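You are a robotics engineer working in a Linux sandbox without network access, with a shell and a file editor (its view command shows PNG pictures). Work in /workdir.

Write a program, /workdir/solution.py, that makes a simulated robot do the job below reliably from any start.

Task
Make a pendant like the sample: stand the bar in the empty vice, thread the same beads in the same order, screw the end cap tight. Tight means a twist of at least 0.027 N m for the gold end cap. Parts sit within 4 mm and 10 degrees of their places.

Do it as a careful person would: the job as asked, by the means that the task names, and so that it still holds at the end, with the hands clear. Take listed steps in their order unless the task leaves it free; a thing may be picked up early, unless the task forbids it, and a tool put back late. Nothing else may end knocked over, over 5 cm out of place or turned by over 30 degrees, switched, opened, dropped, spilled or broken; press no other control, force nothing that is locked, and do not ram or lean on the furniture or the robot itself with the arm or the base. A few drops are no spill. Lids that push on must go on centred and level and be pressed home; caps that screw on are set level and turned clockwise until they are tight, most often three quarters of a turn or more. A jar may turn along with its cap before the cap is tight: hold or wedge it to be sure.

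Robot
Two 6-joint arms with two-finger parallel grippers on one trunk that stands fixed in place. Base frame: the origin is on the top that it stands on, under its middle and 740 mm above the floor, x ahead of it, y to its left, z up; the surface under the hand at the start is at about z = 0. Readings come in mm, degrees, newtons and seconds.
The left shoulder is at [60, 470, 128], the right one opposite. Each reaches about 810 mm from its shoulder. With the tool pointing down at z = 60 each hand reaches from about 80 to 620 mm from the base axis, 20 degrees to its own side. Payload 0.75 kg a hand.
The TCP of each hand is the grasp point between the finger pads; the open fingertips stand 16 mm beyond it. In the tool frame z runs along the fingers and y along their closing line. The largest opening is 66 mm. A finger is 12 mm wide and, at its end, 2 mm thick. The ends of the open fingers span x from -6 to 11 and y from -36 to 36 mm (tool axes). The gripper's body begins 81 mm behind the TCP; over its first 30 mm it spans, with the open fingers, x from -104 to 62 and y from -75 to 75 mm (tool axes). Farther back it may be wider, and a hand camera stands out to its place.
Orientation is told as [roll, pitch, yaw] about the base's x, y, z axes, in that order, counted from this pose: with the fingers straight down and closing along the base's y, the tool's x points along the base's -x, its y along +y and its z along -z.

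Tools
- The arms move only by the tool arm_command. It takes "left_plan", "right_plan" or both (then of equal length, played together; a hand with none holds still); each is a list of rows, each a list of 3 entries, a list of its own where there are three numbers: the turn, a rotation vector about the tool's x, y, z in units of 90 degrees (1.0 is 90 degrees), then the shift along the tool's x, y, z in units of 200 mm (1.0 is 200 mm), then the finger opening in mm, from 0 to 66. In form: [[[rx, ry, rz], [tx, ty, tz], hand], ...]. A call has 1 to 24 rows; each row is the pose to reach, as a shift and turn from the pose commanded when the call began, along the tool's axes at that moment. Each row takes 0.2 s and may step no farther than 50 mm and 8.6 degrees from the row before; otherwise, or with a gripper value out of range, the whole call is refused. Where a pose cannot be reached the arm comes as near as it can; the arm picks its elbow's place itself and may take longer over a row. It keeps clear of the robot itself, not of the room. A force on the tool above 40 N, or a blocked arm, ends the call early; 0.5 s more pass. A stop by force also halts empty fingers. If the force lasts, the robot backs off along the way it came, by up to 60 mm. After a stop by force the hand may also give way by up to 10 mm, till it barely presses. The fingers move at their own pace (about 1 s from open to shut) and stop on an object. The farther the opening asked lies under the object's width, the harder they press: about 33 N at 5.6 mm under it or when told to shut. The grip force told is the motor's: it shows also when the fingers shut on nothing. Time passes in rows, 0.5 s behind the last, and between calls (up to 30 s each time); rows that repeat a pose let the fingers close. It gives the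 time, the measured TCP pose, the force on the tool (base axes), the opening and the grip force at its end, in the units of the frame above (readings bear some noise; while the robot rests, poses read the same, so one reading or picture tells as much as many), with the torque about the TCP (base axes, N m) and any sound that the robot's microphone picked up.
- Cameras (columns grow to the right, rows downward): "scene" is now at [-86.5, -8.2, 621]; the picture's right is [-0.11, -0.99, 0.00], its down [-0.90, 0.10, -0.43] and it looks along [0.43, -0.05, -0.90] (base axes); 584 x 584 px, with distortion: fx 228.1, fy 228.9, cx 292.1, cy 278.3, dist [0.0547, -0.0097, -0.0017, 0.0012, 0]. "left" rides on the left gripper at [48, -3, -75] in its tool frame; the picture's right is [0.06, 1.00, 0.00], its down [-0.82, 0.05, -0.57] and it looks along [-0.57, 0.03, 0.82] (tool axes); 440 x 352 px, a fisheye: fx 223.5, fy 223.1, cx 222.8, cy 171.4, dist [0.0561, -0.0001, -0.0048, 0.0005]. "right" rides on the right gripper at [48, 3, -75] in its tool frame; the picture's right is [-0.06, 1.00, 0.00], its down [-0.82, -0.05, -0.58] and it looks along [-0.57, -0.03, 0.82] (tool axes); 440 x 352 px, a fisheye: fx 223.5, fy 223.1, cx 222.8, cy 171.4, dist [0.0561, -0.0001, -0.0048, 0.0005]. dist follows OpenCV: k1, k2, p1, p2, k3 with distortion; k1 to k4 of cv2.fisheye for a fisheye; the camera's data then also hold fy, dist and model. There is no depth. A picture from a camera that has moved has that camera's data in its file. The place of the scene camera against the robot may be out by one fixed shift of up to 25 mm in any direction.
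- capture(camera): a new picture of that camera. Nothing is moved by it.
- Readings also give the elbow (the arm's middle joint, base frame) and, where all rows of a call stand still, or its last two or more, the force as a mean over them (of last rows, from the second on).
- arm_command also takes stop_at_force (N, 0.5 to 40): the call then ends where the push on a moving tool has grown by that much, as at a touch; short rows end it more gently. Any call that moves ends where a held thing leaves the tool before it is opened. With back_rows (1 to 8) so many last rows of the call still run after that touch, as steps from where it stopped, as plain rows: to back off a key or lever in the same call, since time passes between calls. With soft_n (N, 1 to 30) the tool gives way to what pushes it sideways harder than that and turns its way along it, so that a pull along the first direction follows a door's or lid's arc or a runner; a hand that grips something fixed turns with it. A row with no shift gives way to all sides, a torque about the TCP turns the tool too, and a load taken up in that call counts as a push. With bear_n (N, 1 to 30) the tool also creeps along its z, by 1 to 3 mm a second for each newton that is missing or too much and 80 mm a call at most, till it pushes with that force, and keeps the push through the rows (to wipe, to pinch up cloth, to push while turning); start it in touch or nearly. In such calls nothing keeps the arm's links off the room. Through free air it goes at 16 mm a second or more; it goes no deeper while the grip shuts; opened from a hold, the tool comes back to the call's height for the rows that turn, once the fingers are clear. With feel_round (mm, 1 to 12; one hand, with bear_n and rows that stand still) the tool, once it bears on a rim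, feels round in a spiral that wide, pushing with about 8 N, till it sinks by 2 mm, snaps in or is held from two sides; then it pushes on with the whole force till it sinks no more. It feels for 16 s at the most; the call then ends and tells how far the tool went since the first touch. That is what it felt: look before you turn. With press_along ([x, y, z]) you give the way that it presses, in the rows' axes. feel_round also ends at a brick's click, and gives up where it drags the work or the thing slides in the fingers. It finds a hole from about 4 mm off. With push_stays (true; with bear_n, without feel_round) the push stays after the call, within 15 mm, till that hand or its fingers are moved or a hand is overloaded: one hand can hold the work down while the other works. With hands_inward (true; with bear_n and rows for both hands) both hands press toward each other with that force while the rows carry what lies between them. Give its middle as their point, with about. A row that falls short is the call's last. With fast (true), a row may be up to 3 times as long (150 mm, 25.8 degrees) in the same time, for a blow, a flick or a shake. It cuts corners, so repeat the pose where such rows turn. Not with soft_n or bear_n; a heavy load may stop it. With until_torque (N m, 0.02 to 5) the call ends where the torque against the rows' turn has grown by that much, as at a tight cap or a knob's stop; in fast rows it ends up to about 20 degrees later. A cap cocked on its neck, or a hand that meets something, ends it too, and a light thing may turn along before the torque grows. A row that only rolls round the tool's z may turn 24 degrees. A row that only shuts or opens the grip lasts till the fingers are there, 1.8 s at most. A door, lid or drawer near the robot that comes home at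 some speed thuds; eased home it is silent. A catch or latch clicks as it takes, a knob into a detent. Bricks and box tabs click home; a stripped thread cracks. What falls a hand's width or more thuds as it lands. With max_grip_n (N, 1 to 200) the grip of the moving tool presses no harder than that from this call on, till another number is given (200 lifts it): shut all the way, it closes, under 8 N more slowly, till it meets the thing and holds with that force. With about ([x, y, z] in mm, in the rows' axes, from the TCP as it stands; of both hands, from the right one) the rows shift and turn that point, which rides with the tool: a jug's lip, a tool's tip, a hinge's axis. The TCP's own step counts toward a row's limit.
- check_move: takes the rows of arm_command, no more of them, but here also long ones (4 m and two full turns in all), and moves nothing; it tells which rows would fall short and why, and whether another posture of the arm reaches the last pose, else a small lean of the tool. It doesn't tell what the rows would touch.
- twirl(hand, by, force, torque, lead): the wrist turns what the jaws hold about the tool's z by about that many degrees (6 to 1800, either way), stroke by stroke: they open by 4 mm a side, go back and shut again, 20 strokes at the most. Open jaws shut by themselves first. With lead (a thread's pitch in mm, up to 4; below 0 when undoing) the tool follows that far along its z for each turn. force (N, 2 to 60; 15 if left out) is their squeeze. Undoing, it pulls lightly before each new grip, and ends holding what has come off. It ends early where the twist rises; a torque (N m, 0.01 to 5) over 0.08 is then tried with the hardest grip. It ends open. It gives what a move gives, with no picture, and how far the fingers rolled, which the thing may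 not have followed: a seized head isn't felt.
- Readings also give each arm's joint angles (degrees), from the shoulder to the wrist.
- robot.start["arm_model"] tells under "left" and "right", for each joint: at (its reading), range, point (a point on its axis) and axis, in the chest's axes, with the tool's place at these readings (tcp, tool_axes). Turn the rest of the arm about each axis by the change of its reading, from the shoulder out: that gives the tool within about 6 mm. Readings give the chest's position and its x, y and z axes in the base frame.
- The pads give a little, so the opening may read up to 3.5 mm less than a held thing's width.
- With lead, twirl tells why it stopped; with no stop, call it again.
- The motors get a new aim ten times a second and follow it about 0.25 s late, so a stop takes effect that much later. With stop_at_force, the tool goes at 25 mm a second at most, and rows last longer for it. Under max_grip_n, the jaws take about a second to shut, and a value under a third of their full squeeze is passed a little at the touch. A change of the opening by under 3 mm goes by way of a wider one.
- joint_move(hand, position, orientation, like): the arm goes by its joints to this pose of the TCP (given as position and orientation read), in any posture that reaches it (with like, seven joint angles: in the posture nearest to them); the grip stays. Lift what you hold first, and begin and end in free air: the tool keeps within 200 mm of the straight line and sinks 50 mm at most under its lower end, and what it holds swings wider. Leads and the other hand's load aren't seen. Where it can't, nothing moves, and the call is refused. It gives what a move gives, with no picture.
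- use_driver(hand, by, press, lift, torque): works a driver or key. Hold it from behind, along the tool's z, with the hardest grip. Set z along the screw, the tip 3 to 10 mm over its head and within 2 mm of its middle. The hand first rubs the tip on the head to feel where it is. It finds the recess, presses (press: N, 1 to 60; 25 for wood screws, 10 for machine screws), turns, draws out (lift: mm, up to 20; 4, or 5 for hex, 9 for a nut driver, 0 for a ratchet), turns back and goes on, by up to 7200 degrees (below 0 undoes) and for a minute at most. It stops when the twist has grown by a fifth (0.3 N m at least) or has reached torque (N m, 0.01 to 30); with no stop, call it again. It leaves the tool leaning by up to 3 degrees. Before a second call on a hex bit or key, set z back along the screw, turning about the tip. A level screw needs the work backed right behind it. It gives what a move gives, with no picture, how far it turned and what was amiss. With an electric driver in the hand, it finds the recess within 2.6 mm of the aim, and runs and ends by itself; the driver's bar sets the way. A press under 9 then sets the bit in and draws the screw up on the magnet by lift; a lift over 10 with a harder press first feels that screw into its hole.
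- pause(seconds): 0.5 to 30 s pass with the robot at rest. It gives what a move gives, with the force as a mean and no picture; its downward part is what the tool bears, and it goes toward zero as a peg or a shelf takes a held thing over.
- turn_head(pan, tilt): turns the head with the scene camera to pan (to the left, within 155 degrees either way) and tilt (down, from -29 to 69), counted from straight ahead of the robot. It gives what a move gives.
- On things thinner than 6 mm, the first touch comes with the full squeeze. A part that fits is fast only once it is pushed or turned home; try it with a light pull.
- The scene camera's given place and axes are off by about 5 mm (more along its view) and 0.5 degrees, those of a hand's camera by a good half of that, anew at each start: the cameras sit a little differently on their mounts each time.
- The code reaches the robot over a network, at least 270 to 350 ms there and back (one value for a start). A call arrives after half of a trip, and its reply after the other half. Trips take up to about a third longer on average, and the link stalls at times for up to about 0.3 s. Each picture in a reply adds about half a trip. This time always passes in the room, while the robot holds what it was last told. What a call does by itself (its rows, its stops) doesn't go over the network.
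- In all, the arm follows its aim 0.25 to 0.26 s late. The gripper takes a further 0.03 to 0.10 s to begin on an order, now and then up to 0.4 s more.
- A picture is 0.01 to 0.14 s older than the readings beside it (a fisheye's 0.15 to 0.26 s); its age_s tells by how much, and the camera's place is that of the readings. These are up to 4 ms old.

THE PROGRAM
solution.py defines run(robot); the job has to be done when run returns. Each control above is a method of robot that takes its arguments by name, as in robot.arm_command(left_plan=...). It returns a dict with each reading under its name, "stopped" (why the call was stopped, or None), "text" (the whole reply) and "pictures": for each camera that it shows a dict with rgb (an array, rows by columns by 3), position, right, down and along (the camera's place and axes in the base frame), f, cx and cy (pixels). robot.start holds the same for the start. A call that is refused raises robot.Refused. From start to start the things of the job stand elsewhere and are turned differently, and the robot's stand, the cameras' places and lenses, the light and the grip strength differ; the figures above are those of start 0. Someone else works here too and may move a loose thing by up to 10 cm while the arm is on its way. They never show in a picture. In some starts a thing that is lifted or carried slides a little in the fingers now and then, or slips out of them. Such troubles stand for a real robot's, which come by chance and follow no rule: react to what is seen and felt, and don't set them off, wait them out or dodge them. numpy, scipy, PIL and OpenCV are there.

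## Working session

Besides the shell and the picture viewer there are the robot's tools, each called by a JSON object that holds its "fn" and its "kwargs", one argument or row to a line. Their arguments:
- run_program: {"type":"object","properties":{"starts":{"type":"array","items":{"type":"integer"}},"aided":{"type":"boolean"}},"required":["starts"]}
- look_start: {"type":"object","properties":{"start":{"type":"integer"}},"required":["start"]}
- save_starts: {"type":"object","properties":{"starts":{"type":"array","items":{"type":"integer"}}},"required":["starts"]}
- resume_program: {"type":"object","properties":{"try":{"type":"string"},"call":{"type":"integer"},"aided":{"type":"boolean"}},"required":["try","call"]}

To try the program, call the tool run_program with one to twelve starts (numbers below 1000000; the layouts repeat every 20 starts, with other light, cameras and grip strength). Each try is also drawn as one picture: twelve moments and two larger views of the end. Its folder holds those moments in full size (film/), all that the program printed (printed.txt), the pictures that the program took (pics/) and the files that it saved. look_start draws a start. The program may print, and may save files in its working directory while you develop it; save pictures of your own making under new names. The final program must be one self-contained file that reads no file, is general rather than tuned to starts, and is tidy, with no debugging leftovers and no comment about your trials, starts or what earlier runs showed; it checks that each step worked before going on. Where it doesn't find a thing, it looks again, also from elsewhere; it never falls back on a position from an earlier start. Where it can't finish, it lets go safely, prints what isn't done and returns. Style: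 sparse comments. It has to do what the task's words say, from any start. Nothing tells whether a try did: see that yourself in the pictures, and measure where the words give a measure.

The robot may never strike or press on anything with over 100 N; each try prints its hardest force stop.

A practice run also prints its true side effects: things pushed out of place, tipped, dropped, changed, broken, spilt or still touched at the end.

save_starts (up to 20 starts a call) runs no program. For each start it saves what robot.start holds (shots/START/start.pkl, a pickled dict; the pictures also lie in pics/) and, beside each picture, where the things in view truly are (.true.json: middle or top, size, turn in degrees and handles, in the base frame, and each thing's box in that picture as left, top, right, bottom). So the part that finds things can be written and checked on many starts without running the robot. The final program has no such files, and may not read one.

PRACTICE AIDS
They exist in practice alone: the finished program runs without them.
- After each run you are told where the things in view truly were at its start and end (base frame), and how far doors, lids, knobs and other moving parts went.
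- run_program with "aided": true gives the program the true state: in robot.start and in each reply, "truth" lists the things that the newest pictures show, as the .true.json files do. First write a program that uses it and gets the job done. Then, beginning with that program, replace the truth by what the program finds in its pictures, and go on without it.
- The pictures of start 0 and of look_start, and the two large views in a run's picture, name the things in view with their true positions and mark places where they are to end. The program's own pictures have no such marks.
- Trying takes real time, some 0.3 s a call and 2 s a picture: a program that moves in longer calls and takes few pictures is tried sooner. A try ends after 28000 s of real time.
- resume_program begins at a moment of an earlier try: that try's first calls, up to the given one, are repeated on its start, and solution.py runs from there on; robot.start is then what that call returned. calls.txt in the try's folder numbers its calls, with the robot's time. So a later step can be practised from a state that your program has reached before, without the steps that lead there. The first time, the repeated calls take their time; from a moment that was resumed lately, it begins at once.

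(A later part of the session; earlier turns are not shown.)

{"fn": "run_program", "kwargs": {
  "starts": [79,97,98,116,82,84],
  "aided": true
}}

```text
start 79: the program ran to its end; ended at 1460 s after 919 calls; force stops 0; side effects: none; picture: runs/039_start79/film.png
truly, at the start (base frame, mm): bead vice middle [281.0, 72.0, 24.0], turned 6.0 degrees; pendant bar middle [269.0, 133.0, 57.0], turned 180.0 degrees; silver spacer bead middle [228.0, 96.0, 16.0], turned 66.0 degrees; teal drum bead middle [264.0, 302.0, 6.0], turned 8.0 degrees; purple drum bead middle [208.0, -129.0, 18.0], turned -109.0 degrees; orange drum bead middle [246.0, -172.0, 6.0], turned 14.0 degrees; blue drum bead middle [380.0, 78.0, 6.0], turned 139.0 degrees; silver spacer bead middle [350.0, -19.0, 4.0], turned -1.0 degrees; gold end cap middle [307.0, 175.0, 18.0], turned -77.0 degrees; pink drum bead middle [229.0, -100.0, 18.0], turned 90.0 degrees; green drum bead middle [181.0, -56.0, 18.0], turned 90.0 degrees; beading board middle [229.0, 60.0, 13.0], turned 90.0 degrees; sample pendant middle [190.0, 195.0, 64.0], turned 90.0 degrees
truly, at the end (base frame, mm): bead vice middle [279.0, 72.0, 24.0], turned -6.0 degrees; silver spacer bead middle [278.0, 71.0, 98.0], turned -95.0 degrees; teal drum bead middle [279.0, 72.0, 55.0], turned 7.0 degrees; purple drum bead middle [279.0, 72.0, 66.0], turned -67.0 degrees; orange drum bead middle [278.0, 72.0, 77.0], turned 30.0 degrees; blue drum bead middle [278.0, 72.0, 88.0], turned 85.0 degrees; gold end cap middle [279.0, 72.0, 109.0], turned -106.0 degrees; sample pendant middle [190.0, 195.0, 64.0], turned 90.0 degrees; pink drum bead middle [229.0, -101.0, 18.0], turned 90.0 degrees; beading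 board middle [229.0, 59.0, 13.0], turned 90.0 degrees; green drum bead middle [181.0, -56.0, 18.0], turned 90.0 degrees
Done: the cap took a twist of 0.097 N m.

start 97: the program ran to its end; ended at 1742 s after 1032 calls; force stops 0; side effects: none; picture: runs/039_start97/film.png
truly, at the start (base frame, mm): bead vice middle [236.0, 197.0, 12.0], turned -129.0 degrees; pendant bar middle [249.0, 44.0, 57.0], turned -179.0 degrees; silver spacer bead middle [349.0, -144.0, 4.0], turned 89.0 degrees; teal drum bead middle [344.0, -85.0, 6.0], turned -114.0 degrees; purple drum bead middle [154.0, 26.0, 18.0], turned 42.0 degrees; orange drum bead middle [393.0, 56.0, 6.0], turned 92.0 degrees; silver spacer bead middle [224.0, 109.0, 16.0], turned -92.0 degrees; gold end cap middle [143.0, -178.0, 18.0], turned -51.0 degrees; pink drum bead middle [213.0, -190.0, 18.0], turned 91.0 degrees; beading board middle [210.0, -30.0, 13.0], turned 91.0 degrees; green drum bead middle [164.0, -147.0, 18.0], turned 91.0 degrees; sample pendant middle [169.0, 104.0, 64.0], turned 91.0 degrees
truly, at the end (base frame, mm): bead vice middle [235.0, 197.0, 12.0], turned -140.0 degrees; silver spacer bead middle [236.0, 198.0, 34.0], turned 118.0 degrees; teal drum bead middle [235.0, 198.0, 43.0], turned -101.0 degrees; purple drum bead middle [236.0, 197.0, 54.0], turned 30.0 degrees; orange drum bead middle [236.0, 198.0, 65.0], turned 64.0 degrees; blue drum bead middle [236.0, 197.0, 76.0], turned -147.0 degrees; silver spacer bead middle [236.0, 198.0, 86.0], turned -168.0 degrees; gold end cap middle [236.0, 197.0, 97.0], turned -54.0 degrees; pink drum bead middle [213.0, -190.0, 18.0], turned 91.0 degrees; green drum bead middle [164.0, -147.0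, 18.0], turned 91.0 degrees; sample pendant middle [169.0, 104.0, 64.0], turned 91.0 degrees
Done: the cap took a twist of 0.069 N m.

start 98: the program ran to its end; ended at 276 s after 124 calls; force stops 0; side effects: none; picture: runs/039_start98/film.png
truly, at the start (base frame, mm): bead vice middle [124.0, 182.0, 24.0], turned 85.0 degrees; pendant bar middle [191.0, 200.0, 57.0], turned 179.0 degrees; silver spacer bead middle [166.0, 258.0, 16.0], turned -145.0 degrees; teal drum bead middle [313.0, 172.0, 6.0], turned -124.0 degrees; purple drum bead middle [269.0, 89.0, 6.0], turned 152.0 degrees; orange drum bead middle [343.0, 84.0, 6.0], turned -137.0 degrees; blue drum bead middle [185.0, -151.0, 6.0], turned 140.0 degrees; silver spacer bead middle [159.0, -88.0, 4.0], turned 0.0 degrees; gold end cap middle [361.0, 319.0, 6.0], turned -158.0 degrees; sample pendant middle [114.0, 264.0, 64.0], turned 89.0 degrees; beading board middle [149.0, 128.0, 13.0], turned 89.0 degrees; folded purple t-shirt middle [204.0, -823.0, 31.0], turned 91.0 degrees
truly, at the end (base frame, mm): bead vice middle [124.0, 182.0, 24.0], turned 85.0 degrees; pendant bar middle [124.0, 181.0, 66.0], turned -95.0 degrees; silver spacer bead middle [166.0, 257.0, 16.0], turned -145.0 degrees; teal drum bead middle [313.0, 172.0, 6.0], turned -124.0 degrees; purple drum bead middle [269.0, 89.0, 6.0], turned 152.0 degrees; orange drum bead middle [343.0, 84.0, 6.0], turned -137.0 degrees; blue drum bead middle [185.0, -151.0, 6.0], turned 140.0 degrees; silver spacer bead middle [159.0, -88.0, 4.0], turned 0.0 degrees; sample pendant middle [114.0, 264.0, 64.0], turned 89.0 degrees; beading board middle [149.0, 128.0, 13.0], turned 89.0 degrees
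FAILED ['run', 'run', 'persist', 'thread', 'fetch', 'examine', 'look_at', 'go', 'follow', 'send', 'call', '_answer'] Refused('row 10 steps farther than a row can; nothing moved')

start 116: the program ran to its end; ended at 1176 s after 661 calls; force stops 1, the hardest at 44 N; side effects: none; picture: runs/039_start116/film.png
truly, at the start (base frame, mm): bead vice middle [97.0, -336.0, 18.0], turned -109.0 degrees; pendant bar middle [198.0, -43.0, 57.0], turned -180.0 degrees; silver spacer bead middle [361.0, -97.0, 4.0], turned -64.0 degrees; teal drum bead middle [324.0, -209.0, 6.0], turned -154.0 degrees; purple drum bead middle [381.0, -244.0, 6.0], turned 133.0 degrees; orange drum bead middle [303.0, -142.0, 6.0], turned 144.0 degrees; blue drum bead middle [13.0, -150.0, 6.0], turned -106.0 degrees; silver spacer bead middle [286.0, 117.0, 4.0], turned -63.0 degrees; gold end cap middle [223.0, 158.0, 6.0], turned -9.0 degrees; pink drum bead middle [159.0, -276.0, 18.0], turned 90.0 degrees; green drum bead middle [111.0, -232.0, 18.0], turned 90.0 degrees
truly, at the end (base frame, mm): bead vice middle [134.0, -343.0, 12.0], turned -109.0 degrees; pendant bar middle [140.0, -60.0, 15.0], turned -157.0 degrees; teal drum bead middle [324.0, -209.0, 6.0], turned -154.0 degrees; purple drum bead middle [381.0, -244.0, 6.0], turned 133.0 degrees; orange drum bead middle [303.0, -142.0, 6.0], turned 144.0 degrees; blue drum bead middle [13.0, -150.0, 6.0], turned -106.0 degrees; silver spacer bead middle [286.0, 117.0, 4.0], turned -63.0 degrees; gold end cap middle [223.0, 158.0, 6.0], turned -9.0 degrees; pink drum bead middle [159.0, -276.0, 18.0], turned 90.0 degrees; green drum bead middle [111.0, -232.0, 18.0], turned 90.0 degrees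; beading board middle [158.0, -116.0, 13.0], turned 90.0 degrees
Trying again: stopped in row 3 (right hand): the force on the tool passed its limit at 44 N (the readings are from after the stop); the commanded pose is now the measured one
FAILED ['run', 'run', 'persist', 'stand_bar', 'set_bar'] Trouble('the bar does not go into the vice')

start 82: the program ran to its end; ended at 1497 s after 894 calls; force stops 0; side effects: none; picture: runs/039_start82/film.png
truly, at the start (base frame, mm): bead vice middle [293.0, 11.0, 24.0], turned 74.0 degrees; pendant bar middle [275.0, 86.0, 57.0], turned -179.0 degrees; silver spacer bead middle [159.0, 5.0, 16.0], turned 11.0 degrees; teal drum bead middle [188.0, -43.0, 18.0], turned -61.0 degrees; purple drum bead middle [206.0, -217.0, 6.0], turned 113.0 degrees; orange drum bead middle [367.0, 168.0, 6.0], turned -39.0 degrees; blue drum bead middle [323.0, -81.0, 7.0], turned -85.0 degrees; silver spacer bead middle [303.0, 103.0, 16.0], turned -148.0 degrees; gold end cap middle [111.0, 86.0, 6.0], turned 97.0 degrees; pink drum bead middle [238.0, -148.0, 18.0], turned 91.0 degrees; sample pendant middle [196.0, 147.0, 64.0], turned 91.0 degrees; beading board middle [236.0, 12.0, 13.0], turned 91.0 degrees; green drum bead middle [189.0, -105.0, 18.0], turned 91.0 degrees
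truly, at the end (base frame, mm): bead vice middle [292.0, 10.0, 24.0], turned 64.0 degrees; pendant bar middle [291.0, 10.0, 66.0], turned -118.0 degrees; teal drum bead middle [292.0, 9.0, 55.0], turned -35.0 degrees; purple drum bead middle [292.0, 9.0, 66.0], turned -156.0 degrees; orange drum bead middle [292.0, 10.0, 77.0], turned -68.0 degrees; blue drum bead middle [292.0, 9.0, 88.0], turned 17.0 degrees; silver spacer bead middle [292.0, 10.0, 98.0], turned -4.0 degrees; gold end cap middle [291.0, 10.0, 109.0], turned 100.0 degrees; sample pendant middle [196.0, 146.0, 64.0], turned 91.0 degrees; pink drum bead middle [238.0, -148.0, 18.0], turned 91.0 degrees; green drum bead middle [189.0, -105.0, 18.0], turned 91.0 degrees
Trying again: the blue part sits askew in the fingers
Done: the cap took a twist of 0.056 N m.

start 84: the program ran to its end; ended at 1342 s after 769 calls; force stops 0; side effects: none; picture: runs/039_start84/film.png
truly, at the start (base frame, mm): bead vice middle [282.0, 103.0, 19.0], turned -77.0 degrees; pendant bar middle [219.0, 133.0, 57.0], turned 180.0 degrees; silver spacer bead middle [135.0, -145.0, 4.0], turned -103.0 degrees; teal drum bead middle [123.0, 49.0, 18.0], turned 173.0 degrees; purple drum bead middle [357.0, -168.0, 6.0], turned -141.0 degrees; orange drum bead middle [320.0, -156.0, 6.0], turned -54.0 degrees; blue drum bead middle [121.0, -9.0, 18.0], turned -78.0 degrees; silver spacer bead middle [51.0, -196.0, 4.0], turned 130.0 degrees; gold end cap middle [146.0, 248.0, 18.0], turned -16.0 degrees; pink drum bead middle [179.0, -100.0, 18.0], turned 90.0 degrees; sample pendant middle [140.0, 195.0, 64.0], turned 90.0 degrees; green drum bead middle [131.0, -56.0, 18.0], turned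 90.0 degrees; beading board middle [179.0, 60.0, 13.0], turned 90.0 degrees
truly, at the end (base frame, mm): bead vice middle [296.0, 102.0, 12.0], turned -88.0 degrees; pendant bar middle [296.0, 102.0, 54.0], turned -90.0 degrees; silver spacer bead middle [296.0, 101.0, 86.0], turned -7.0 degrees; teal drum bead middle [296.0, 101.0, 43.0], turned 173.0 degrees; purple drum bead middle [296.0, 102.0, 54.0], turned -84.0 degrees; orange drum bead middle [296.0, 101.0, 65.0], turned -17.0 degrees; blue drum bead middle [296.0, 102.0, 76.0], turned -110.0 degrees; gold end cap middle [296.0, 102.0, 97.0], turned 3.0 degrees; sample pendant middle [140.0, 195.0, 64.0], turned 90.0 degrees; pink drum bead middle [179.0, -100.0, 18.0], turned 90.0 degrees; beading board middle [179.0, 60.0, 13.0], turned 90.0 degrees
Done: the cap took a twist of 0.094 N m.
```

```bash
cd /workdir; tail -30 runs/039_start98/out.txt; tail -5 runs/039_start98/calls.txt | cut -c1-1500
```

```text
parts [('green', 249), ('purple', 224), ('pink', 219), ('blue', 199), ('silver', 196), ('orange', 174), ('teal', 149), ('gold', 85), ('silver', 84)] vice [121.95 182.25  35.09  84.49   0.     0.  ]
sample 1.56 [1.5 1.8 0. ]
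sample 1.71 [-0.8  2.2  0. ]
The sample, from the vice up: silver, teal, purple, orange, blue, silver
vice 17 [122.86 182.79  35.19  84.73   0.     0.  ] [123 183  24] y85 t0
bar plan left -90 lean 10
  grip stand_bar/take_bar 1.6 28.7
vice 20 [122.88 183.1   35.26  84.82  -0.    -0.  ] [123 183  24] y85 t0
  seen 22 [ 7.55  0.15 39.75] swivel 13 twist 1 1.5 yaw 83 [138 174  92] y-95 t16 [122.9 183.1  35.3  84.8]
  peck 79 -7.5 [ 3.7 -8.   0.4] 3.5>4.4 3.4>3.4 2.2>2.6 1.0>0.0 -1.2>-0.3 -2.4>-0.4 -3.6>-0.4
  seen 24 [ 7.74  0.3  39.22] swivel 13 twist 0 1.6 yaw 86 [134 174  91] y-94 t16 [121.9 183.5  35.3  84.5]
  peck 96 0 [ 3.3 -0.5  3. ] 8.0>6.3 3.5>2.9 1.7>0.9 -0.3>-0.7 -1.9>-2.8 -4.0>-3.0
    push [ 6.9 -0.7  5.6]
    push [ 9.  -0.9  5.4]
    push [ 8.3 -0.3  7.4]
    push [ 8.6 -0.3 12.3]
    push [ 9.  -0.3 12.4]
  slide 0.0 [122 182  65] y-95 t1
stations {'left': (0, -45)}
  rod 28 [-0.4 -0.5 73. ] 1.01 [123 182  66] y-95 t0
examine 30 l (-90, 0, 0, 28.0) silver False [158.1 -87.1   4. ] up 1.89 [157 -87   4] y0 t0
FAILED ['run', 'run', 'persist', 'thread', 'fetch', 'examine', 'look_at', 'go', 'follow', 'send', 'call', '_answer'] Refused('row 10 steps farther than a row can; nothing moved')
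Stopped: row 10 steps farther than a row can; nothing moved. Not done: thread the beads (silver teal purple orange blue silver); screw the cap tight.
119 264.1 s arm_command
120 268.0 s arm_command
121 269.1 s joint_move
122 274.9 s arm_command
123 276.0 s joint_move
```

```bash
cd /workdir; cat runs/039_start116/out.txt | cut -c1-260 | head -150
```

```text
parts [('orange', 199), ('silver', 194), ('silver', 174), ('gold', 154), ('teal', 124), ('green', 99), ('purple', 99), ('pink', 99), ('blue', 74)] vice [  95.02 -338.18   29.81   71.55   13.27   -0.09]
sample 2.34 [-0.1 -4.2  0. ]
sample 1.79 [-0.1 -1.2  0. ]
The sample, from the vice up: silver, teal, purple, orange, blue, silver
vice 17 [  94.48 -337.8    29.76   71.97   13.14    0.23] [  95 -337   18] y-109 t12
  grip stand_bar/level_vice 27.7 33.0
vice 18 [ 130.63 -341.59   23.89   72.77    0.      0.  ] [ 131 -343   12] y-109 t0
bar plan right 90 lean 28
  grip stand_bar/take_bar 1.4 33.2
vice 21 [ 130.71 -341.6    23.79   72.42   -0.      0.  ] [ 131 -343   12] y-109 t0
  seen 23 [16.98  0.45 37.04] swivel 28 twist 2 1.9 yaw -108 [ 123 -330   81] y-107 t16 [ 130.7 -341.6   23.8   72.4]
  peck 87 -7.5 [ 3.1 -9.7  0.5] 3.5>2.6 1.6>1.5 0.3>0.1 -1.1>-0.7 -2.3>-0.5
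  seen 25 [17.01  0.3  36.42] swivel 20 twist 4 1.8 yaw -111 [ 123 -332   80] y-112 t16 [ 130.2 -343.5   23.7   72.2]
  peck 109 0 [ 1.4 -7.   4.4] 3.5>1.7 2.6>1.7 0.5>0.2 -1.0>-0.3 -2.2>-0.8 -3.4>-2.8 -4.6>-4.4
    push [ 4.9 -6.4  4.6]
    push [10.8 -7.4  2.7]
    push [12.  -9.5  3.9]
    push [ 13.  -10.    4.4]
  slide 1.0 [ 115 -335   64] y-101 t21
  seen 28 [20.67  0.45 35.08] swivel 27 twist -5 0.7 yaw -99 [ 112 -328   81] y-99 t27 [ 130.  -343.6   23.6   71.7]
  peck 138 -7.5 [ -2.6 -17.7   9.1] -0.2>-1.1 -2.3>-3.2 -4.4>-4.2 -5.6>-4.1 -6.8>-6.1 -8.0>-7.8 -9.2>-9.1
  seen 30 [12.09  0.15 27.94] swivel 21 twist -24 0.0 yaw -90 [ 102 -325   70] y-144 t39 [ 130.6 -343.    23.4   70.5]
  peck 160 0.6 [ 3.  -1.2  4.5] 8.0>5.0 3.5>3.2 2.2>1.5 0.3>0.5 -0.9>-1.7 -2.9>-2.6 -4.1>-4.5
    push [9.6 0.1 6. ]
    push [12.4  0.2  3.8]
    push [12.4  0.6  5.8]
  !! 164 arm_command None ["right hand out of reach, approached as far as the arm can: row 3 (row 3: the arm would meet the robot's body; short by 3.0 mm and 0.0 degrees)"] stand_bar/set_bar
    push [12.4  1.2  6.4]
  !! 166 arm_command None ["right hand out of reach, approached as far as the arm can: row 1 (row 1: the arm would meet the robot's body; short by 4.0 mm and 1.0 degrees)"] stand_bar/set_bar
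    push [12.8  3.1  8.1]
  slide 0.5 [ 126 -333   46] y-121 t51
  seen 33 [ 7.2  -1.2  29.86] swivel -1 twist -5 -0.0 yaw -128 [ 111 -327   67] y-122 t58 [ 130.4 -343.1   23.3   71.7]
  peck 194 -7.5 [-3.1 -7.   9.1] 2.0>1.2 -0.0>-0.7 -1.9>-2.4 -3.6>-4.0 -5.2>-5.9 -7.1>-7.5 -8.7>-9.1
  seen 35 [ 4.35 -0.15 20.17] swivel -11 twist -39 0.2 yaw -75 [  97 -331   55] y-108 t75 [ 130.2 -342.7   23.    71.5]
  peck 219 -0.6 [ 3.9 -1.   1.9] 3.5>2.5 1.9>1.9 0.7>1.2 -0.5>-0.5 -1.7>-1.5 -2.9>-1.6 -4.1>-1.9
    push [ 4.1 -0.9  1.9]
    push [ 7.5 -0.9  1.6]
  !! 222 arm_command stopped in row 3 (right hand): the force on the tool passed its limit at 44 N (the readings are from after the stop); the commanded pose is now the measured one [] stand_bar/set_bar
Trying again: stopped in row 3 (right hand): the force on the tool passed its limit at 44 N (the readings are from after the stop); the commanded pose is now the measured one
vice 36 [ 129.65 -343.4    23.02   71.94    0.01    0.  ] [ 131 -343   12] y-109 t0
vice 37 [ 131.48 -340.88   22.99   70.76    0.01    0.01] [ 131 -343   12] y-109 t0
  seen 39 [ 4.05 -0.6  20.11] swivel -10 twist -38 0.4 yaw -109 [ 109 -322   49] y-150 t94 [ 131.5 -340.9   23.    70.8]
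  peck 260 -7.5 [ 3.4 -7.1  2. ] 3.5>2.8 2.4>1.1 -0.1>-0.8 -2.0>-1.6 -3.2>-2.0 -4.4>-2.0
  seen 41 [ 4.86 -0.75 18.16] swivel -11 twist -38 0.3 yaw -109 [ 108 -323   47] y-149 t91 [ 131.1 -342.    22.9   70.8]
  peck 283 0 [ 4.  -0.3  0.1] 8.0>8.5 3.5>3.6 2.0>1.6 0.4>0.6 -0.8>0.2 -2.0>-0.1
  seen 43 [ 4.89 -0.75 18.1 ] swivel -11 twist -38 0.3 yaw -108 [ 108 -324   47] y-149 t93 [ 131.2 -342.2   22.9   71.3]
  peck 306 0.6 [5.7 0.4 0. ] 8.0>7.5 3.5>2.7 2.0>1.6 0.4>0.4 -0.8>0.3 -2.0>-0.0
  seen 45 [ 4.75 -0.6  18.04] swivel -13 twist -39 0.3 yaw -109 [ 109 -324   47] y-150 t93 [ 131.4 -342.2   22.8   70.1]
  peck 325 -0.6 [ 5.9 -1.3 -0.7] 8.0>7.2 3.5>3.2 2.3>2.1 0.9>1.1 -0.3>0.9 -1.5>0.7
  seen 47 [ 4.49 -0.45 18.68] swivel -11 twist -41 0.3 yaw -107 [ 108 -324   47] y-151 t95 [ 131.5 -342.4   22.7   70.6]
  peck 342 0 [ 4.4 -0.3 -0.1] 8.0>6.6 3.5>3.4 2.2>1.3 0.1>0.4 -1.1>0.2 -2.3>0.1
  seen 49 [ 4.6  -0.6  18.79] swivel -10 twist -39 0.3 yaw -112 [ 109 -323   48] y-153 t93 [ 131.5 -342.4   22.6   70.4]
  peck 362 1.2 [4.2 2.  0.4] 8.0>7.3 3.5>3.6 2.7>2.6 1.4>1.2 0.0>0.1 -1.2>-0.3 -2.4>-0.4
  seen 51 [ 4.6  -0.45 18.4 ] swivel -11 twist -41 0.3 yaw -107 [ 109 -324   48] y-150 t92 [ 131.5 -342.6   22.5   70.8]
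  peck 381 -1.2 [ 5.1 -1.1 -0.1] 8.0>6.9 3.5>3.3 2.1>1.8 0.6>0.3 -0.9>0.3 -2.1>0.1
  seen 53 [ 4.72 -0.6  18.5 ] swivel -10 twist -39 0.3 yaw -112 [ 110 -323   47] y-153 t93 [ 131.5 -342.8   22.4   70.3]
  peck 404 0.3 [ 5.9  0.2 -0.1] 8.0>7.0 3.5>3.2 1.7>1.0 -0.2>0.4 -1.4>0.3 -2.6>0.1
  seen 55 [ 4.53 -0.45 18.59] swivel -11 twist -41 0.3 yaw -107 [ 109 -326   47] y-150 t92 [ 131.4 -343.    22.3   71. ]
  peck 419 -0.3 [ 4.   0.7 -0.5] 8.0>7.4 3.5>2.2 1.9>2.5 0.7>0.9 -0.5>0.8 -1.7>0.5
  seen 57 [ 4.46 -0.6  19.12] swivel -10 twist -39 0.3 yaw -111 [ 109 -323   48] y-152 t93 [ 131.5 -342.9   22.1   71.1]
  peck 439 1.8 [5.3 1.6 0.3] 8.0>6.6 3.5>3.9 2.3>2.0 0.8>1.0 -0.4>0.0 -1.6>-0.1 -2.8>-0.3
  seen 59 [ 4.57 -0.6  18.86] swivel -10 twist -39 0.3 yaw -109 [ 110 -324   47] y-150 t92 [ 131.5 -343.1   22.1   71.1]
  peck 459 -1.8 [ 4.7 -1.9  0.1] 8.0>7.5 3.5>3.4 2.4>3.0 1.2>0.9 -0.3>0.2 -1.5>0.1 -2.7>-0.1
  seen 61 [ 4.6  -0.6  18.78] swivel -10 twist -39 0.3 yaw -109 [ 109 -324   48] y-150 t92 [ 131.6 -343.    22.    71.2]
  peck 477 0.9 [3.9 1.  0.1] 8.0>6.9 3.5>3.7 2.5>3.1 1.3>1.1 -0.1>0.2 -1.3>0.1 -2.5>-0.1
  seen 63 [ 4.63 -0.6  18.71] swivel -9 twist -39 0.3 yaw -109 [ 109 -325   46] y-151 t92 [ 131.6 -343.1   22.    70.7]
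  peck 497 -0.9 [ 6.2 -1.6 -0. ] 8.0>8.1 3.5>3.5 2.7>2.4 1.2>1.2 -0.0>0.2 -1.2>0.2 -2.4>0.0
  seen 65 [ 4.63 -0.6  18.71] swivel -9 twist -39 0.3 yaw -109 [ 109 -326   47] y-150 t91 [ 131.7 -343.2   22.    71.1]
  peck 519 2.4 [4.2 3.1 0.2] 8.0>8.9 3.5>4.0 2.3>3.4 1.1>1.5 -0.1>0.2 -1.3>0.3 -2.5>-0.2
  seen 67 [ 4.55 -0.45 18.52] swivel -11 twist -41 0.3 yaw -107 [ 108 -327   47] y-150 t91 [ 131.7 -343.3   22.    71.1]
  peck 538 -2.4 [ 6.3 -2.9 -0.7] 8.0>9.0 3.5>4.3 2.8>2.7 1.5>1.1 -0.1>0.7 -1.3>0.7
  seen 69 [ 1.05 -0.15 18.52] swivel -25 twist -73 0.5 yaw -79 [ 109 -326   47] y-153 t94 [ 131.7 -343.5   22.    71. ]
  peck 556 0 [ 4.2 -0.1 -1. ] 8.0>9.1 3.5>3.5 2.4>3.3 1.2>2.1 0.0>1.2 -1.2>1.0
  seen 71 [-6.84  1.05 15.95] swivel -30 twist -84 1.1 yaw -86 [ 118 -324   43] y172 t110 [ 131.8 -343.4   22.    71.2]
  peck 580 1.5 [2.6 1.5 3.2] 2.0>2.4 0.8>1.4 -0.4>0.1 -1.6>-0.7 -2.8>-2.0 -4.0>-3.0 -5.2>-3.2
    push [5.3 1.4 2.9]
    push [ 7.2  1.2 -0.2]
    push [7.2 1.2 0.1]
  slide 1.5 [ 137 -338   33] y156 t89
  seen 74 [-5.42  1.2  16.79] swivel -30 twist -84 1.4 yaw -121 [ 124 -332   47] y152 t106 [ 131.5 -344.1   22.    71.4]
vice 75 [ 131.91 -342.39   21.98   70.71    0.     -0.03] [ 132 -344   12] y-109 t0
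  seen 77 [-4.24  1.35 17.45] swivel -25 twist -89 1.7 yaw -104 [ 122 -330   52] y171 t74 [ 131.9 -342.4   22.    70.7]
  peck 618 -7.5 [ 5.1 -7.4  1.7] 3.2>3.0 1.8>1.5 0.3>0.5 -0.9>-0.8 -2.1>-1.6 -3.3>-1.7 -4.5>-1.7
  seen 79 [-3.41  1.35 15.85] swivel -25 twist -89 1.7 yaw -108 [ 124 -331   52] y167 t69 [ 132.  -343.    22.    71.6]
  peck 635 -1.5 [ 3.7 -1.6 -0. ] 8.0>9.1 3.5>3.9 3.1>2.7 1.5>1.6 0.3>0.1 -1.1>-0.1 -2.3>0.0
  seen 81 [-3.69  1.2  15.73] swivel -27 twist -89 1.0 yaw -109 [ 124 -330   51] y165 t71 [ 131.9 -342.6   22.1   70.9]
  peck 650 3 [ 4.5  2.6 -0.2] 8.0>9.4 3.5>2.8 2.7>3.2 1.5>1.7 0.3>0.6 -0.9>0.3 -2.1>0.2
FAILED ['run', 'run', 'persist', 'stand_bar', 'set_bar'] Trouble('the bar does not go into the vice')
Stopped: the bar does not go into the vice. Not done: stand the bar in the vice; thread the beads (silver teal purple orange blue silver); screw the cap tight.
  down bar [140. -78.  18.] 45
```

View /workdir/runs/039_start116/film.png

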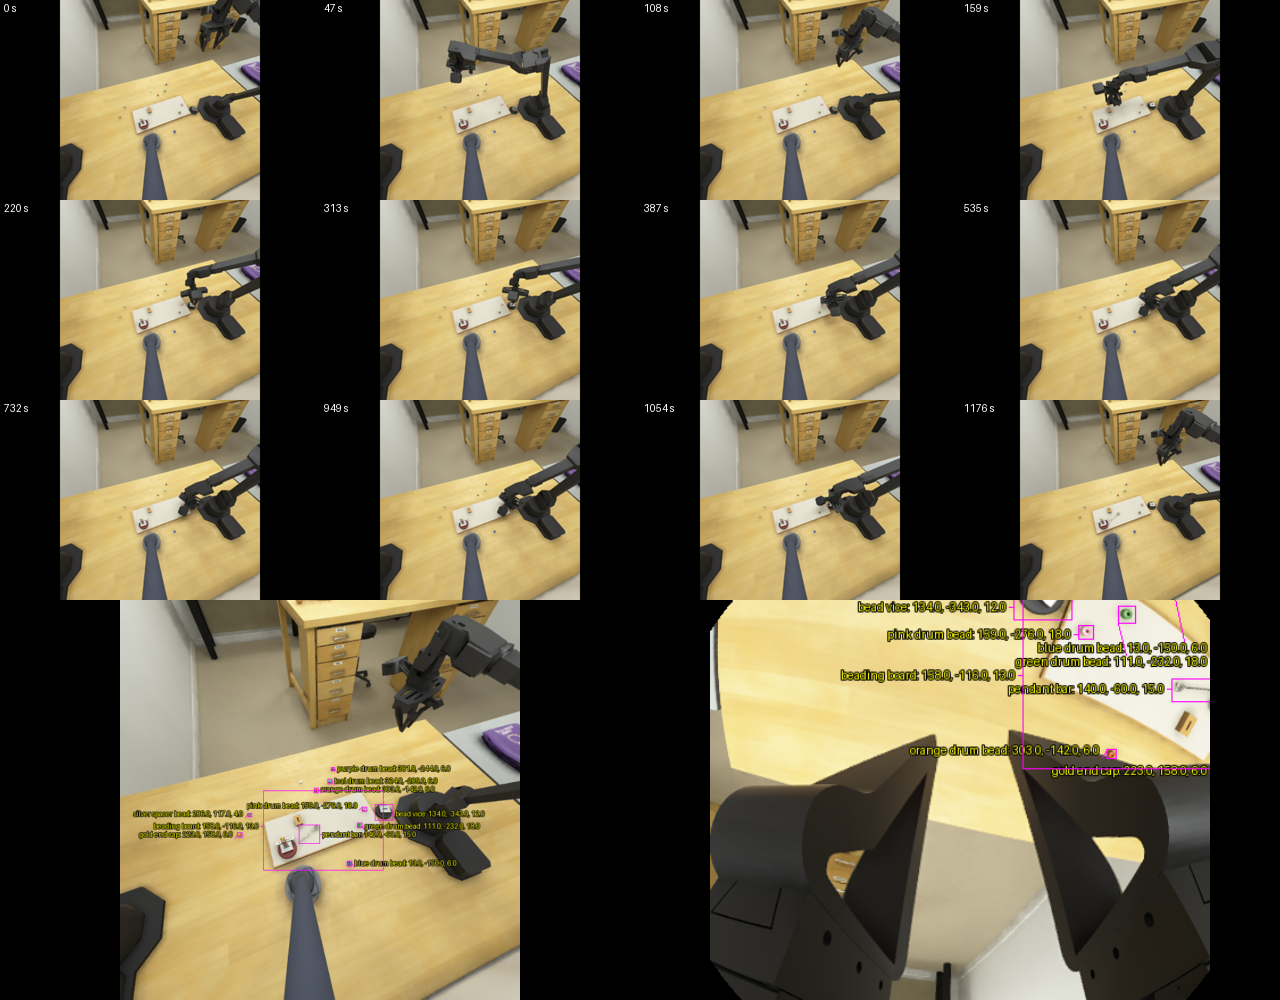

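```bash
cd /workdir; ls runs | grep -E "start(16|36|56|76|96|116)$"; for r in 036_start76 037_start76 038_start96; do echo == $r; grep -nE "bar plan|seen|peck|push|slide|stations|Trying|FAILED|Done|!!" runs/$r/out.txt | cut -c1-200 | head -40; done
```

```text
010_start16
027_start36
031_start36
032_start56
035_start76
036_start76
037_start76
038_start96
039_start116
== 036_start76
1:stations {'right': (0, 60)}
== 037_start76
1:stations {'right': (0, 60)}
== 038_start96
6:bar plan right 90 lean 10
9:  seen 27 [ 8.4   0.15 39.82] swivel 9 twist 1 1.4 yaw -97 [ 166 -347   80] y-97 t16 [ 177.3 -358.2   22.7   83.6]
10:  peck 80 -7.5 [ 4.2 -7.2 -0.1] 3.5>3.0 2.1>1.4 0.2>0.5 -1.0>0.3 -2.2>0.1
11:  seen 29 [ 7.79  0.15 39.97] swivel 8 twist 0 1.0 yaw -96 [ 166 -348   80] y-96 t16 [ 177.3 -359.    22.7   82.3]
12:  peck 99 0 [ 2.9 -0.8  3.4] 8.0>7.7 3.5>2.5 1.7>1.4 0.2>-0.5 -1.7>-2.0 -3.2>-3.4
13:    push [ 6.7 -0.7  5.9]
14:    push [ 9.9 -0.4  4.2]
15:    push [ 9.8 -0.7  8.2]
16:    push [10.  -0.8 11.6]
17:    push [10.3 -0.3 12.9]
18:  slide 2.0 [ 178 -357   53] y-97 t2
19:stations {'right': (0, 45)}
23:  peck 39 [0.8 0.4] IN  4.8 rod [ 3.1 -1.  73. ] 0.9 load [ 3.2  0.4 14.1] | 76.0>75.8 74.1>73.7 71.9>71.9 70.2>70.1 68.4>68.2
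28:  peck 50 [1.1 0.6] IN  4.9 rod [-0.3 -0.7 73.5] 1.0 load [ 2.5  0.3 11.9] | 76.5>75.5 74.6>74.4 72.7>72.2 70.5>70.2 68.5>68.6
33:  peck 61 [0.6 1.9] out 0.7 rod [-0.1 -0.3 73.5] 0.8 load [ 2.2  0.1 11.6] | 76.5>75.4 75.3>75.4 73.7>73.4 71.7>73.1 71.4>72.8
34:  peck 64 [0.9 0.5] IN  5.7 rod [ 0.1 -0.5 73.5] 0.9 load [ 2.   0.2 11.6] | 76.5>77.0 75.5>75.1 73.4>73.5 71.8>71.4 69.7>69.2 67.5>67.8
39:  peck 75 [0.7 0.4] IN  6.6 rod [ 0.3 -0.6 73. ] 0.7 load [ 2.5  0.2 12. ] | 76.0>75.9 74.2>73.9 72.3>72.2 70.5>70.9 69.2>69.2 67.5>66.4
44:  peck 86 [ 1.1 -0.6] IN  4.8 rod [ 0.3 -0.5 73.5] 0.7 load [ 1.5  0.1 12.5] | 76.5>76.8 74.8>74.8 73.1>72.6 70.9>70.3 68.6>68.7
52:  peck 99 [0.4 0.7] IN  4.9 rod [ 0.1 -0.5 74. ] 0.6 load [ 2.5  0.2 12.9] | 77.0>76.6 76.1>76.2 74.5>74.2 72.5>72.0 70.3>70.9 69.2>69.1
62:  peck 114 [0.8 0.4] IN  3.7 rod [-0.7 -1.1 72.5] 1.0 load [ 0.8  0.3 10.8] | 70.3>70.6 68.9>68.7 67.0>68.4 66.7>68.3 79.3>80.2 74.8>75.3
82:  !! 721 arm_command stopped in row 2 (right hand): the held thing left the tool; the commanded pose is now the measured one [] close/screw/grip_cap
83:Trying again: stopped in row 2 (right hand): the held thing left the tool; the commanded pose is now the measured one
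90:Done: the cap took a twist of 0.040 N m.
```

```bash
cd /workdir; cat dev/exp.py; cat tmp/main_hooks.py; cat dev/resume.py
```

```text
import pickle, sys, traceback, time
np.set_printoptions(precision=2, suppress=True, linewidth=200)
LOG = []; TRUTH = {}; STATE = {}
def conv(c):
    m = STATE.get("m", (1, 0)); z = (c[0] + 1j * c[1]) * m[0] + m[1]
    return np.array([z.real, z.imag, c[2]])
def true(name):
    return [f"{t['name'][:14]} {np.round(conv(t['centre']), 0).astype(int)} y{t['yaw']:.0f} t{t['tilt']}" for t in STATE.get("last", []) if t["name"].startswith(name)]
class Spy:
    def __init__(s, robot): s.robot = robot
    def __getattr__(s, n):
        f = getattr(s.robot, n)
        if not callable(f) or isinstance(f, type): return f
        def g(**k):
            r = f(**k); STATE["calls"] = STATE.get("calls", 0) + 1; STATE["t"] = r.get("t", STATE.get("t"))
            if n == "capture":
                STATE["last"] = r.get("truth", [])
                if "m" not in STATE:
                    for t in STATE["last"]: TRUTH[(t["name"], tuple(np.round(np.array(t["centre"]) / 30)))] = t
            extra = [l for l in r["text"].split("\n") if ("sound" in l or "heard" in l or "reach" in l or "short" in l)]
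            if r.get("stopped") or extra: print("  !!", STATE["calls"], n, r.get("stopped"), extra, where())
            return r
        return g
def where():
    return "/".join(f.name for f in traceback.extract_stack() if hasattr(Job, f.name) and f.name not in ("run", "go", "look_at", "__init__", "persist"))
_look = Arm.look
def look(self):
    v = _look(self); LOG.append((where() or "survey", self.side, v.rgb, v.q, v.width, STATE.get("last", []), STATE["calls"])); v.index = len(LOG) - 1
    return v
Arm.look = look
def after(cls, name):
    def deco(hook):
        f = getattr(cls, name)
        def g(self, *a, **k):
            r = f(self, *a, **k)
            try: hook(self, r, *a, **k)
            except Exception as e: print("hook error", name, repr(e))
            return r
        g.__name__ = name; setattr(cls, name, g)
    return deco
@after(Site, "survey")
def _(site, r):
    C = np.array([t["centre"] for t in TRUTH.values() if t["name"].endswith("bead")])
    if len(C):
        P = np.array([p.middle for p in site.parts if p.kind != "gold"][:7]); Q = C[[norm(C - p).argmin() for p in P]]
        a, b = Q[:, 0] + 1j * Q[:, 1], P[:, 0] + 1j * P[:, 1]
        STATE["m"] = np.linalg.lstsq(np.c_[a, np.ones(len(a))], b, rcond=None)[0]
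    else: STATE["m"] = (1, 0)
    print("parts", [(p.kind, int(p.strength)) for p in site.parts], "vice", site.vice)
def save(job):
    pickle.dump(dict(log=LOG, notes=STATE.get("notes"), cal=[(a.offsets, a.flex, a.cam_pos, a.cam_R, a.white) for a in job.arms], m=STATE.get("m"), start=job.robot.start,
                     board=(job.site.board.middle, job.site.board.yaw)), open("log.pkl", "wb"))
def note(what, **k): STATE.setdefault("notes", []).append(dict(what=what, pic=len(LOG), **k))
def run(robot):
    job = Job(Spy(robot))
    try: job.run()
    except (Trouble, robot.Refused) as e: print("FAILED", [f.name for f in traceback.extract_tb(sys.exc_info()[2]) if f.name != "g"], repr(e)); job.give_up(e)
    except Exception: print("FAILED crash", [(f.name, f.lineno) for f in traceback.extract_tb(sys.exc_info()[2]) if f.name != "g"][-3:], repr(sys.exc_info()[1]))
    finally: save(job)
import builtins
_out = open("out.txt", "w")
def print(*a): builtins.print(*a, file=_out, flush=True); (str(a[0]).startswith(("FAILED", "The ", "Not ", "Done")) and builtins.print(*a))
import builtins
_out = open("out.txt", "w")
def print(*a): builtins.print(*a, file=_out, flush=True); (str(a[0]).startswith(("FAILED", "Trying", "Done")) and builtins.print(*a))
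def tr(name): return " ".join(t[t.index("["):] for t in true(name))
@after(Job, "__init__")
def _(j, r, *a): STATE["job"] = j
@after(Job, "plan_bar")
def _(j, r): print("bar plan", r[0].side, round(wrap(yaw_of(r[1]) - j.site.holder[3])), "lean", round(np.degrees(np.arccos(-r[1][2, 2]))))
@after(Job, "see_vice")
def _(j, r, *a, **k):
    if "level" in where() or "set_bar" in where(): print("vice", len(LOG), j.site.vice, tr("bead vice"))
@after(Job, "examine")
def _(j, r, g):
    part = g.part; print("examine", len(LOG), g.arm.side[0], (round(g.yaw), g.lean, g.shift, g.opening), part.kind, r, part.middle.round(1), "up" if part.stands() else round(heading(part.axis)), round(STATE["lastfp"][0], 2), tr(part.kind)); note("examine", kind=part.kind, middle=part.middle.copy(), axis=part.axis); STATE["fp"] = []
_fp = find_part
def find_part(*a, **k):
    r = _fp(*a, **k); STATE["fp"] = STATE.get("fp", []) + [r[1]] if "examine" in where() else []; STATE["lastfp"] = r[1], r[0] - a[2]
    if "read_sample" in where(): print("sample", round(r[1], 2), (r[0] - a[2]).round(1))
    return r
_sf = share_followed
def share_followed(views, patch, shift):
    r = _sf(views, patch, shift); print("  followed", r, shift); return r
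@after(Arm, "roll")
def _(arm, r, by): STATE.setdefault("tw", []).append((by, arm.q[5], r)); note("roll", by=by, q=arm.q[5], t=r, w=arm.width)
@after(Job, "tighten")
def _(j, r, arm): print("  tighten", STATE["calls"], round(r, 3), "turned", round(j.turned), np.array([t for _, _, t in STATE["tw"][-49:-29]]), np.mean([t for _, _, t in STATE["tw"][-20:]]).round(3), round(j.site.vice[3], 1), tr("gold"), tr("bead vice"))
@after(Job, "vice_heading")
def _(j, r, view): STATE.setdefault("vh", []).append(f"{j.turned:.0f}:{r:.1f}/{STATE.get('tw', [(0, 0, 0)])[-1][2]:.2f}")
@after(Job, "turn_cap")
def _(j, r, arm, high): print("   turn", r, " ".join(STATE["vh"]), tr("gold"), tr("bead vice")); STATE["vh"] = []
@after(Job, "set_down")
def _(j, r, load): print("  down", load.kind, j.site.parts[0].middle.round(), round(lean_of(load.arm.pose[1])))
@after(Job, "find_tip")
def _(j, r, *a):
    STATE["tip"] = r; note("rod", tip=r[0], vice=j.site.vice.copy(), stack=list(j.stack))
    if where() == "stand_bar": print("  rod", len(LOG), r[0] - j.site.vice[:3], round(r[1], 2), tr("pendant"))
@after(Job, "off_rod")
def _(j, r, load): print("  off_rod", len(LOG), round(r, 1), load.point.round(1))
@after(Job, "pick")
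def _(j, r, g):
    if not r: print("  pick failed", STATE["calls"], (g.arm.pose[0] - g.pose()[0]).round(1))
@after(Job, "see_load")
def _(j, r, load, views): STATE["load"] = load, 0; note("load", kind=load.kind, point=load.point.copy(), axes=load.axes)
@after(Arm, "grip")
def _(arm, r, opening, **k):
    if not opening: print("  grip", where(), arm.width, arm.reply[arm.side + "_grasp_force"])
@after(Knack, "learn")
def _(k, r, offset, went):
    j = STATE["job"]; load, fit = STATE["load"]; tip, sure = STATE["tip"]
    print("  peck", len(LOG), offset.round(1), "IN " if went else "out", round(tip[2] - load.where(-UP * shape_of(load.kind)[1] / 2)[2], 1), "rod", (tip - j.site.vice[:3]).round(1), round(sure, 1), "load", load.point.round(1), "|", " ".join(STATE["sw"][-6:])); STATE["sw"] = []
@after(Job, "cap_has_caught")
def _(j, r, load): print("  caught", r, tr("gold"))
@after(Job, "is_threaded")
def _(j, r, kind): print("  threaded", r, round(STATE["lastfp"][0], 2), STATE["lastfp"][1].round(1), tr(kind)); note("threaded", kind=kind, vice=j.site.vice.copy(), stack=list(j.stack))
@after(Job, "grip_cap")
def _(j, r, arm, roll): print("  stroke", STATE["calls"], round(roll), tr("gold"), tr("bead vice"))
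@after(Job, "plan_stations")
def _(j, r): print("stations", {a.side: (round(c), round(yaw_of(R))) for a, (c, R) in j.stations.items()})
@after(Job, "seek_parts")
def _(j, r, kind): print("sought", kind, [(p.kind, int(p.strength), p.middle.round().tolist()) for p in j.site.parts])
@after(Bar, "see")
def _(bar, r, views):
    W = views[-1].tool[1] @ bar.axes; j = STATE["job"]
    print("  seen", len(LOG), bar.point, "swivel", round(np.degrees(np.arctan2(-bar.axes[0, 2], -bar.axes[2, 2]))), "twist", round(np.degrees(np.arcsin(bar.axes[1, 1]))), round(r, 1), "yaw", round(heading(W[:, 0])), tr("pendant"), j.site.vice[:4].round(1))
    note("bar", point=bar.point.copy(), axes=bar.axes.copy())
@after(Bar, "slide")
def _(bar, r, view): print("  slide", r, tr("pendant"))
@after(Bar, "peck")
def _(bar, r, across, deep): print("  peck", STATE["calls"], across, bar.reached().round(1), " ".join(STATE["sw"][-7:])); STATE["sw"] = []
@after(Arm, "follow")
def _(arm, r, *a, **k):
    if any(f.name == "push_home" for f in traceback.extract_stack()): print("    push", STATE["job"].load.reached().round(1))
@after(Arm, "swing")
def _(arm, r, local, z):
    STATE.setdefault("sw", []).append(f'{z - STATE["job"].site.vice[2]:.1f}>{arm.point(local)[2] - STATE["job"].site.vice[2]:.1f}')
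def rebuilt(robot, run, pic, stack):
    D = pickle.load(open(f"/workdir/runs/{run}/log.pkl", "rb"))
    now = robot.start
    class First: start = D["start"]
    job = Job(First); job.robot = Spy(robot); STATE["m"] = D["m"]; site = job.site
    for a, c in zip(job.arms, D["cal"]):
        a.offsets, a.flex, a.cam_pos, a.cam_R, a.white = c; a.robot = job.robot
    reply = robot.pause(seconds=0.5)
    for a in job.arms: a.read(reply); a.opening = 0.0 if a.width < 15 else round(a.width)
    T = {}
    for e in D["log"][:pic]:
        for t in e[5]: T[t["name"] + (str(np.round(t["centre"][0] / 40)) if "silver" in t["name"] else "")] = t
    site.board = Board(*D["board"])
    bar = [t for e in D["log"][:14] for t in e[5] if t["name"] == "pendant bar"][0]
    site.holder = np.r_[conv(bar["centre"])[:2], HOLDER_TOP, bar["yaw"]]
    site.sample = at_height(conv(T["sample pendant"]["centre"]), BOARD_Z + VICE_TOP)
    site.vice = [n for n in D["notes"] if "vice" in n and n["pic"] <= pic][-1]["vice"]
    site.parts = [Part(t["name"].split()[0], conv(t["centre"]), 100) for t in T.values() if t["name"].endswith(("bead", "cap")) and t["centre"][2] < 25]
    site.bar_in_vice = True; job.stack = list(stack); job.plan_stations()
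    job.busy = [a for a in job.arms if a.side == D["log"][pic - 1][1]][0]; job.busy.regain_aim()
    return job, D
```

```bash
cd /workdir; for r in 035_start76 032_start56 031_start36 037_start76; do echo == $r; grep -nE "bar plan|seen|peck|push|slide|stations|Trying|FAILED|Done|!!" runs/$r/out.txt runs/$r/printed.txt -h | cut -c1-200 | head -24; done
```

```text
== 035_start76
8:bar plan right 90 lean 28
11:  seen 23 [17.15  0.15 36.02] swivel 30 twist 2 1.9 yaw -113 [ 125 -329   81] y-110 t16 [ 131.1 -341.3   23.8   69.7]
12:  !! 91 arm_command stopped in row 8 (right hand): the force on the tool passed its limit at 44 N (the readings are from after the stop); the commanded pose is now the measured one [] stand_bar/set
13:Trying again: stopped in row 8 (right hand): the force on the tool passed its limit at 44 N (the readings are from after the stop); the commanded pose is now the measured one
16:  seen 27 [17.67  0.3  35.72] swivel 31 twist 16 1.5 yaw -123 [ 125 -328   82] y-125 t16 [ 130.7 -341.5   23.5   70.4]
17:  peck 128 -7.5 [  3.8 -12.3   1.9] -5.9>-2.4 3.5>2.8 1.6>0.8 -0.4>-1.2 -2.4>-1.5 -3.6>-1.4 -4.8>-1.9
18:  seen 29 [19.09  0.3  32.24] swivel 34 twist 22 1.1 yaw -115 [ 121 -330   81] y-117 t15 [ 130.2 -342.7   23.3   71.4]
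19:  peck 154 0 [ 2.7 -1.5  3.4] 3.5>1.2 0.2>0.8 -1.0>-1.5 -2.7>-2.7 -3.9>-2.9 -5.1>-3.0 -6.3>-3.4
20:    push [ 6.5 -1.   4.8]
21:    push [ 8.3 -0.9  4.4]
22:    push [ 8.5 -0.7  9. ]
23:    push [ 8.5 -1.1 11.3]
24:    push [ 8.9 -1.3 12.1]
25:  slide 0.0 [ 130 -342   53] y-110 t1
26:stations {'right': (0, 60)}
31:  peck 41 [-0.5  0.6] IN  6.7 rod [ 3.6 -1.2 73.5] 0.8 load [ 3.2  0.3 13.3] 1.7
35:  peck 51 [3.  0.6] IN  6.2 rod [ 0.3  0.1 73. ] 0.5 load [ 3.6  0.2 10.3] 1.8
37:Trying again: the teal bead is not on the rod
46:  peck 73 [-0.3  0. ] IN  7.7 rod [-0.2 -0.3 73.5] 0.8 load [ 4.8  0.4 11.4] 1.7
50:  peck 83 [0.4 0.3] IN  8.0 rod [ 0.6  0.1 73. ] 0.5 load [ 3.6  0.3 12.3] 1.8
54:  peck 93 [1.7 0.4] IN  7.2 rod [-0.2 -0.2 73. ] 0.5 load [ 3.   0.2 12.4] 1.8
56:Trying again: the orange bead is not on the rod
61:  peck 111 [2.1 0.5] IN  8.5 rod [-0.1 -0.1 73.5] 0.5 load [ 3.   0.1 12. ] 1.8
65:  peck 121 [1.5 1.2] IN  10.9 rod [-0.8 -0.  73.5] 0.4 load [ 3.1  0.1 12.5] 1.8
== 032_start56
7:FAILED ['run', 'run', 'persist', 'stand_bar', 'level_vice', 'cheapest'] Trouble('there is no way to take hold of the vice')
1:FAILED ['run', 'run', 'persist', 'stand_bar', 'level_vice', 'cheapest'] Trouble('there is no way to take hold of the vice')
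== 031_start36
== 037_start76
1:stations {'right': (0, 60)}grep: runs/031_start36/out.txt: No such file or directory
```

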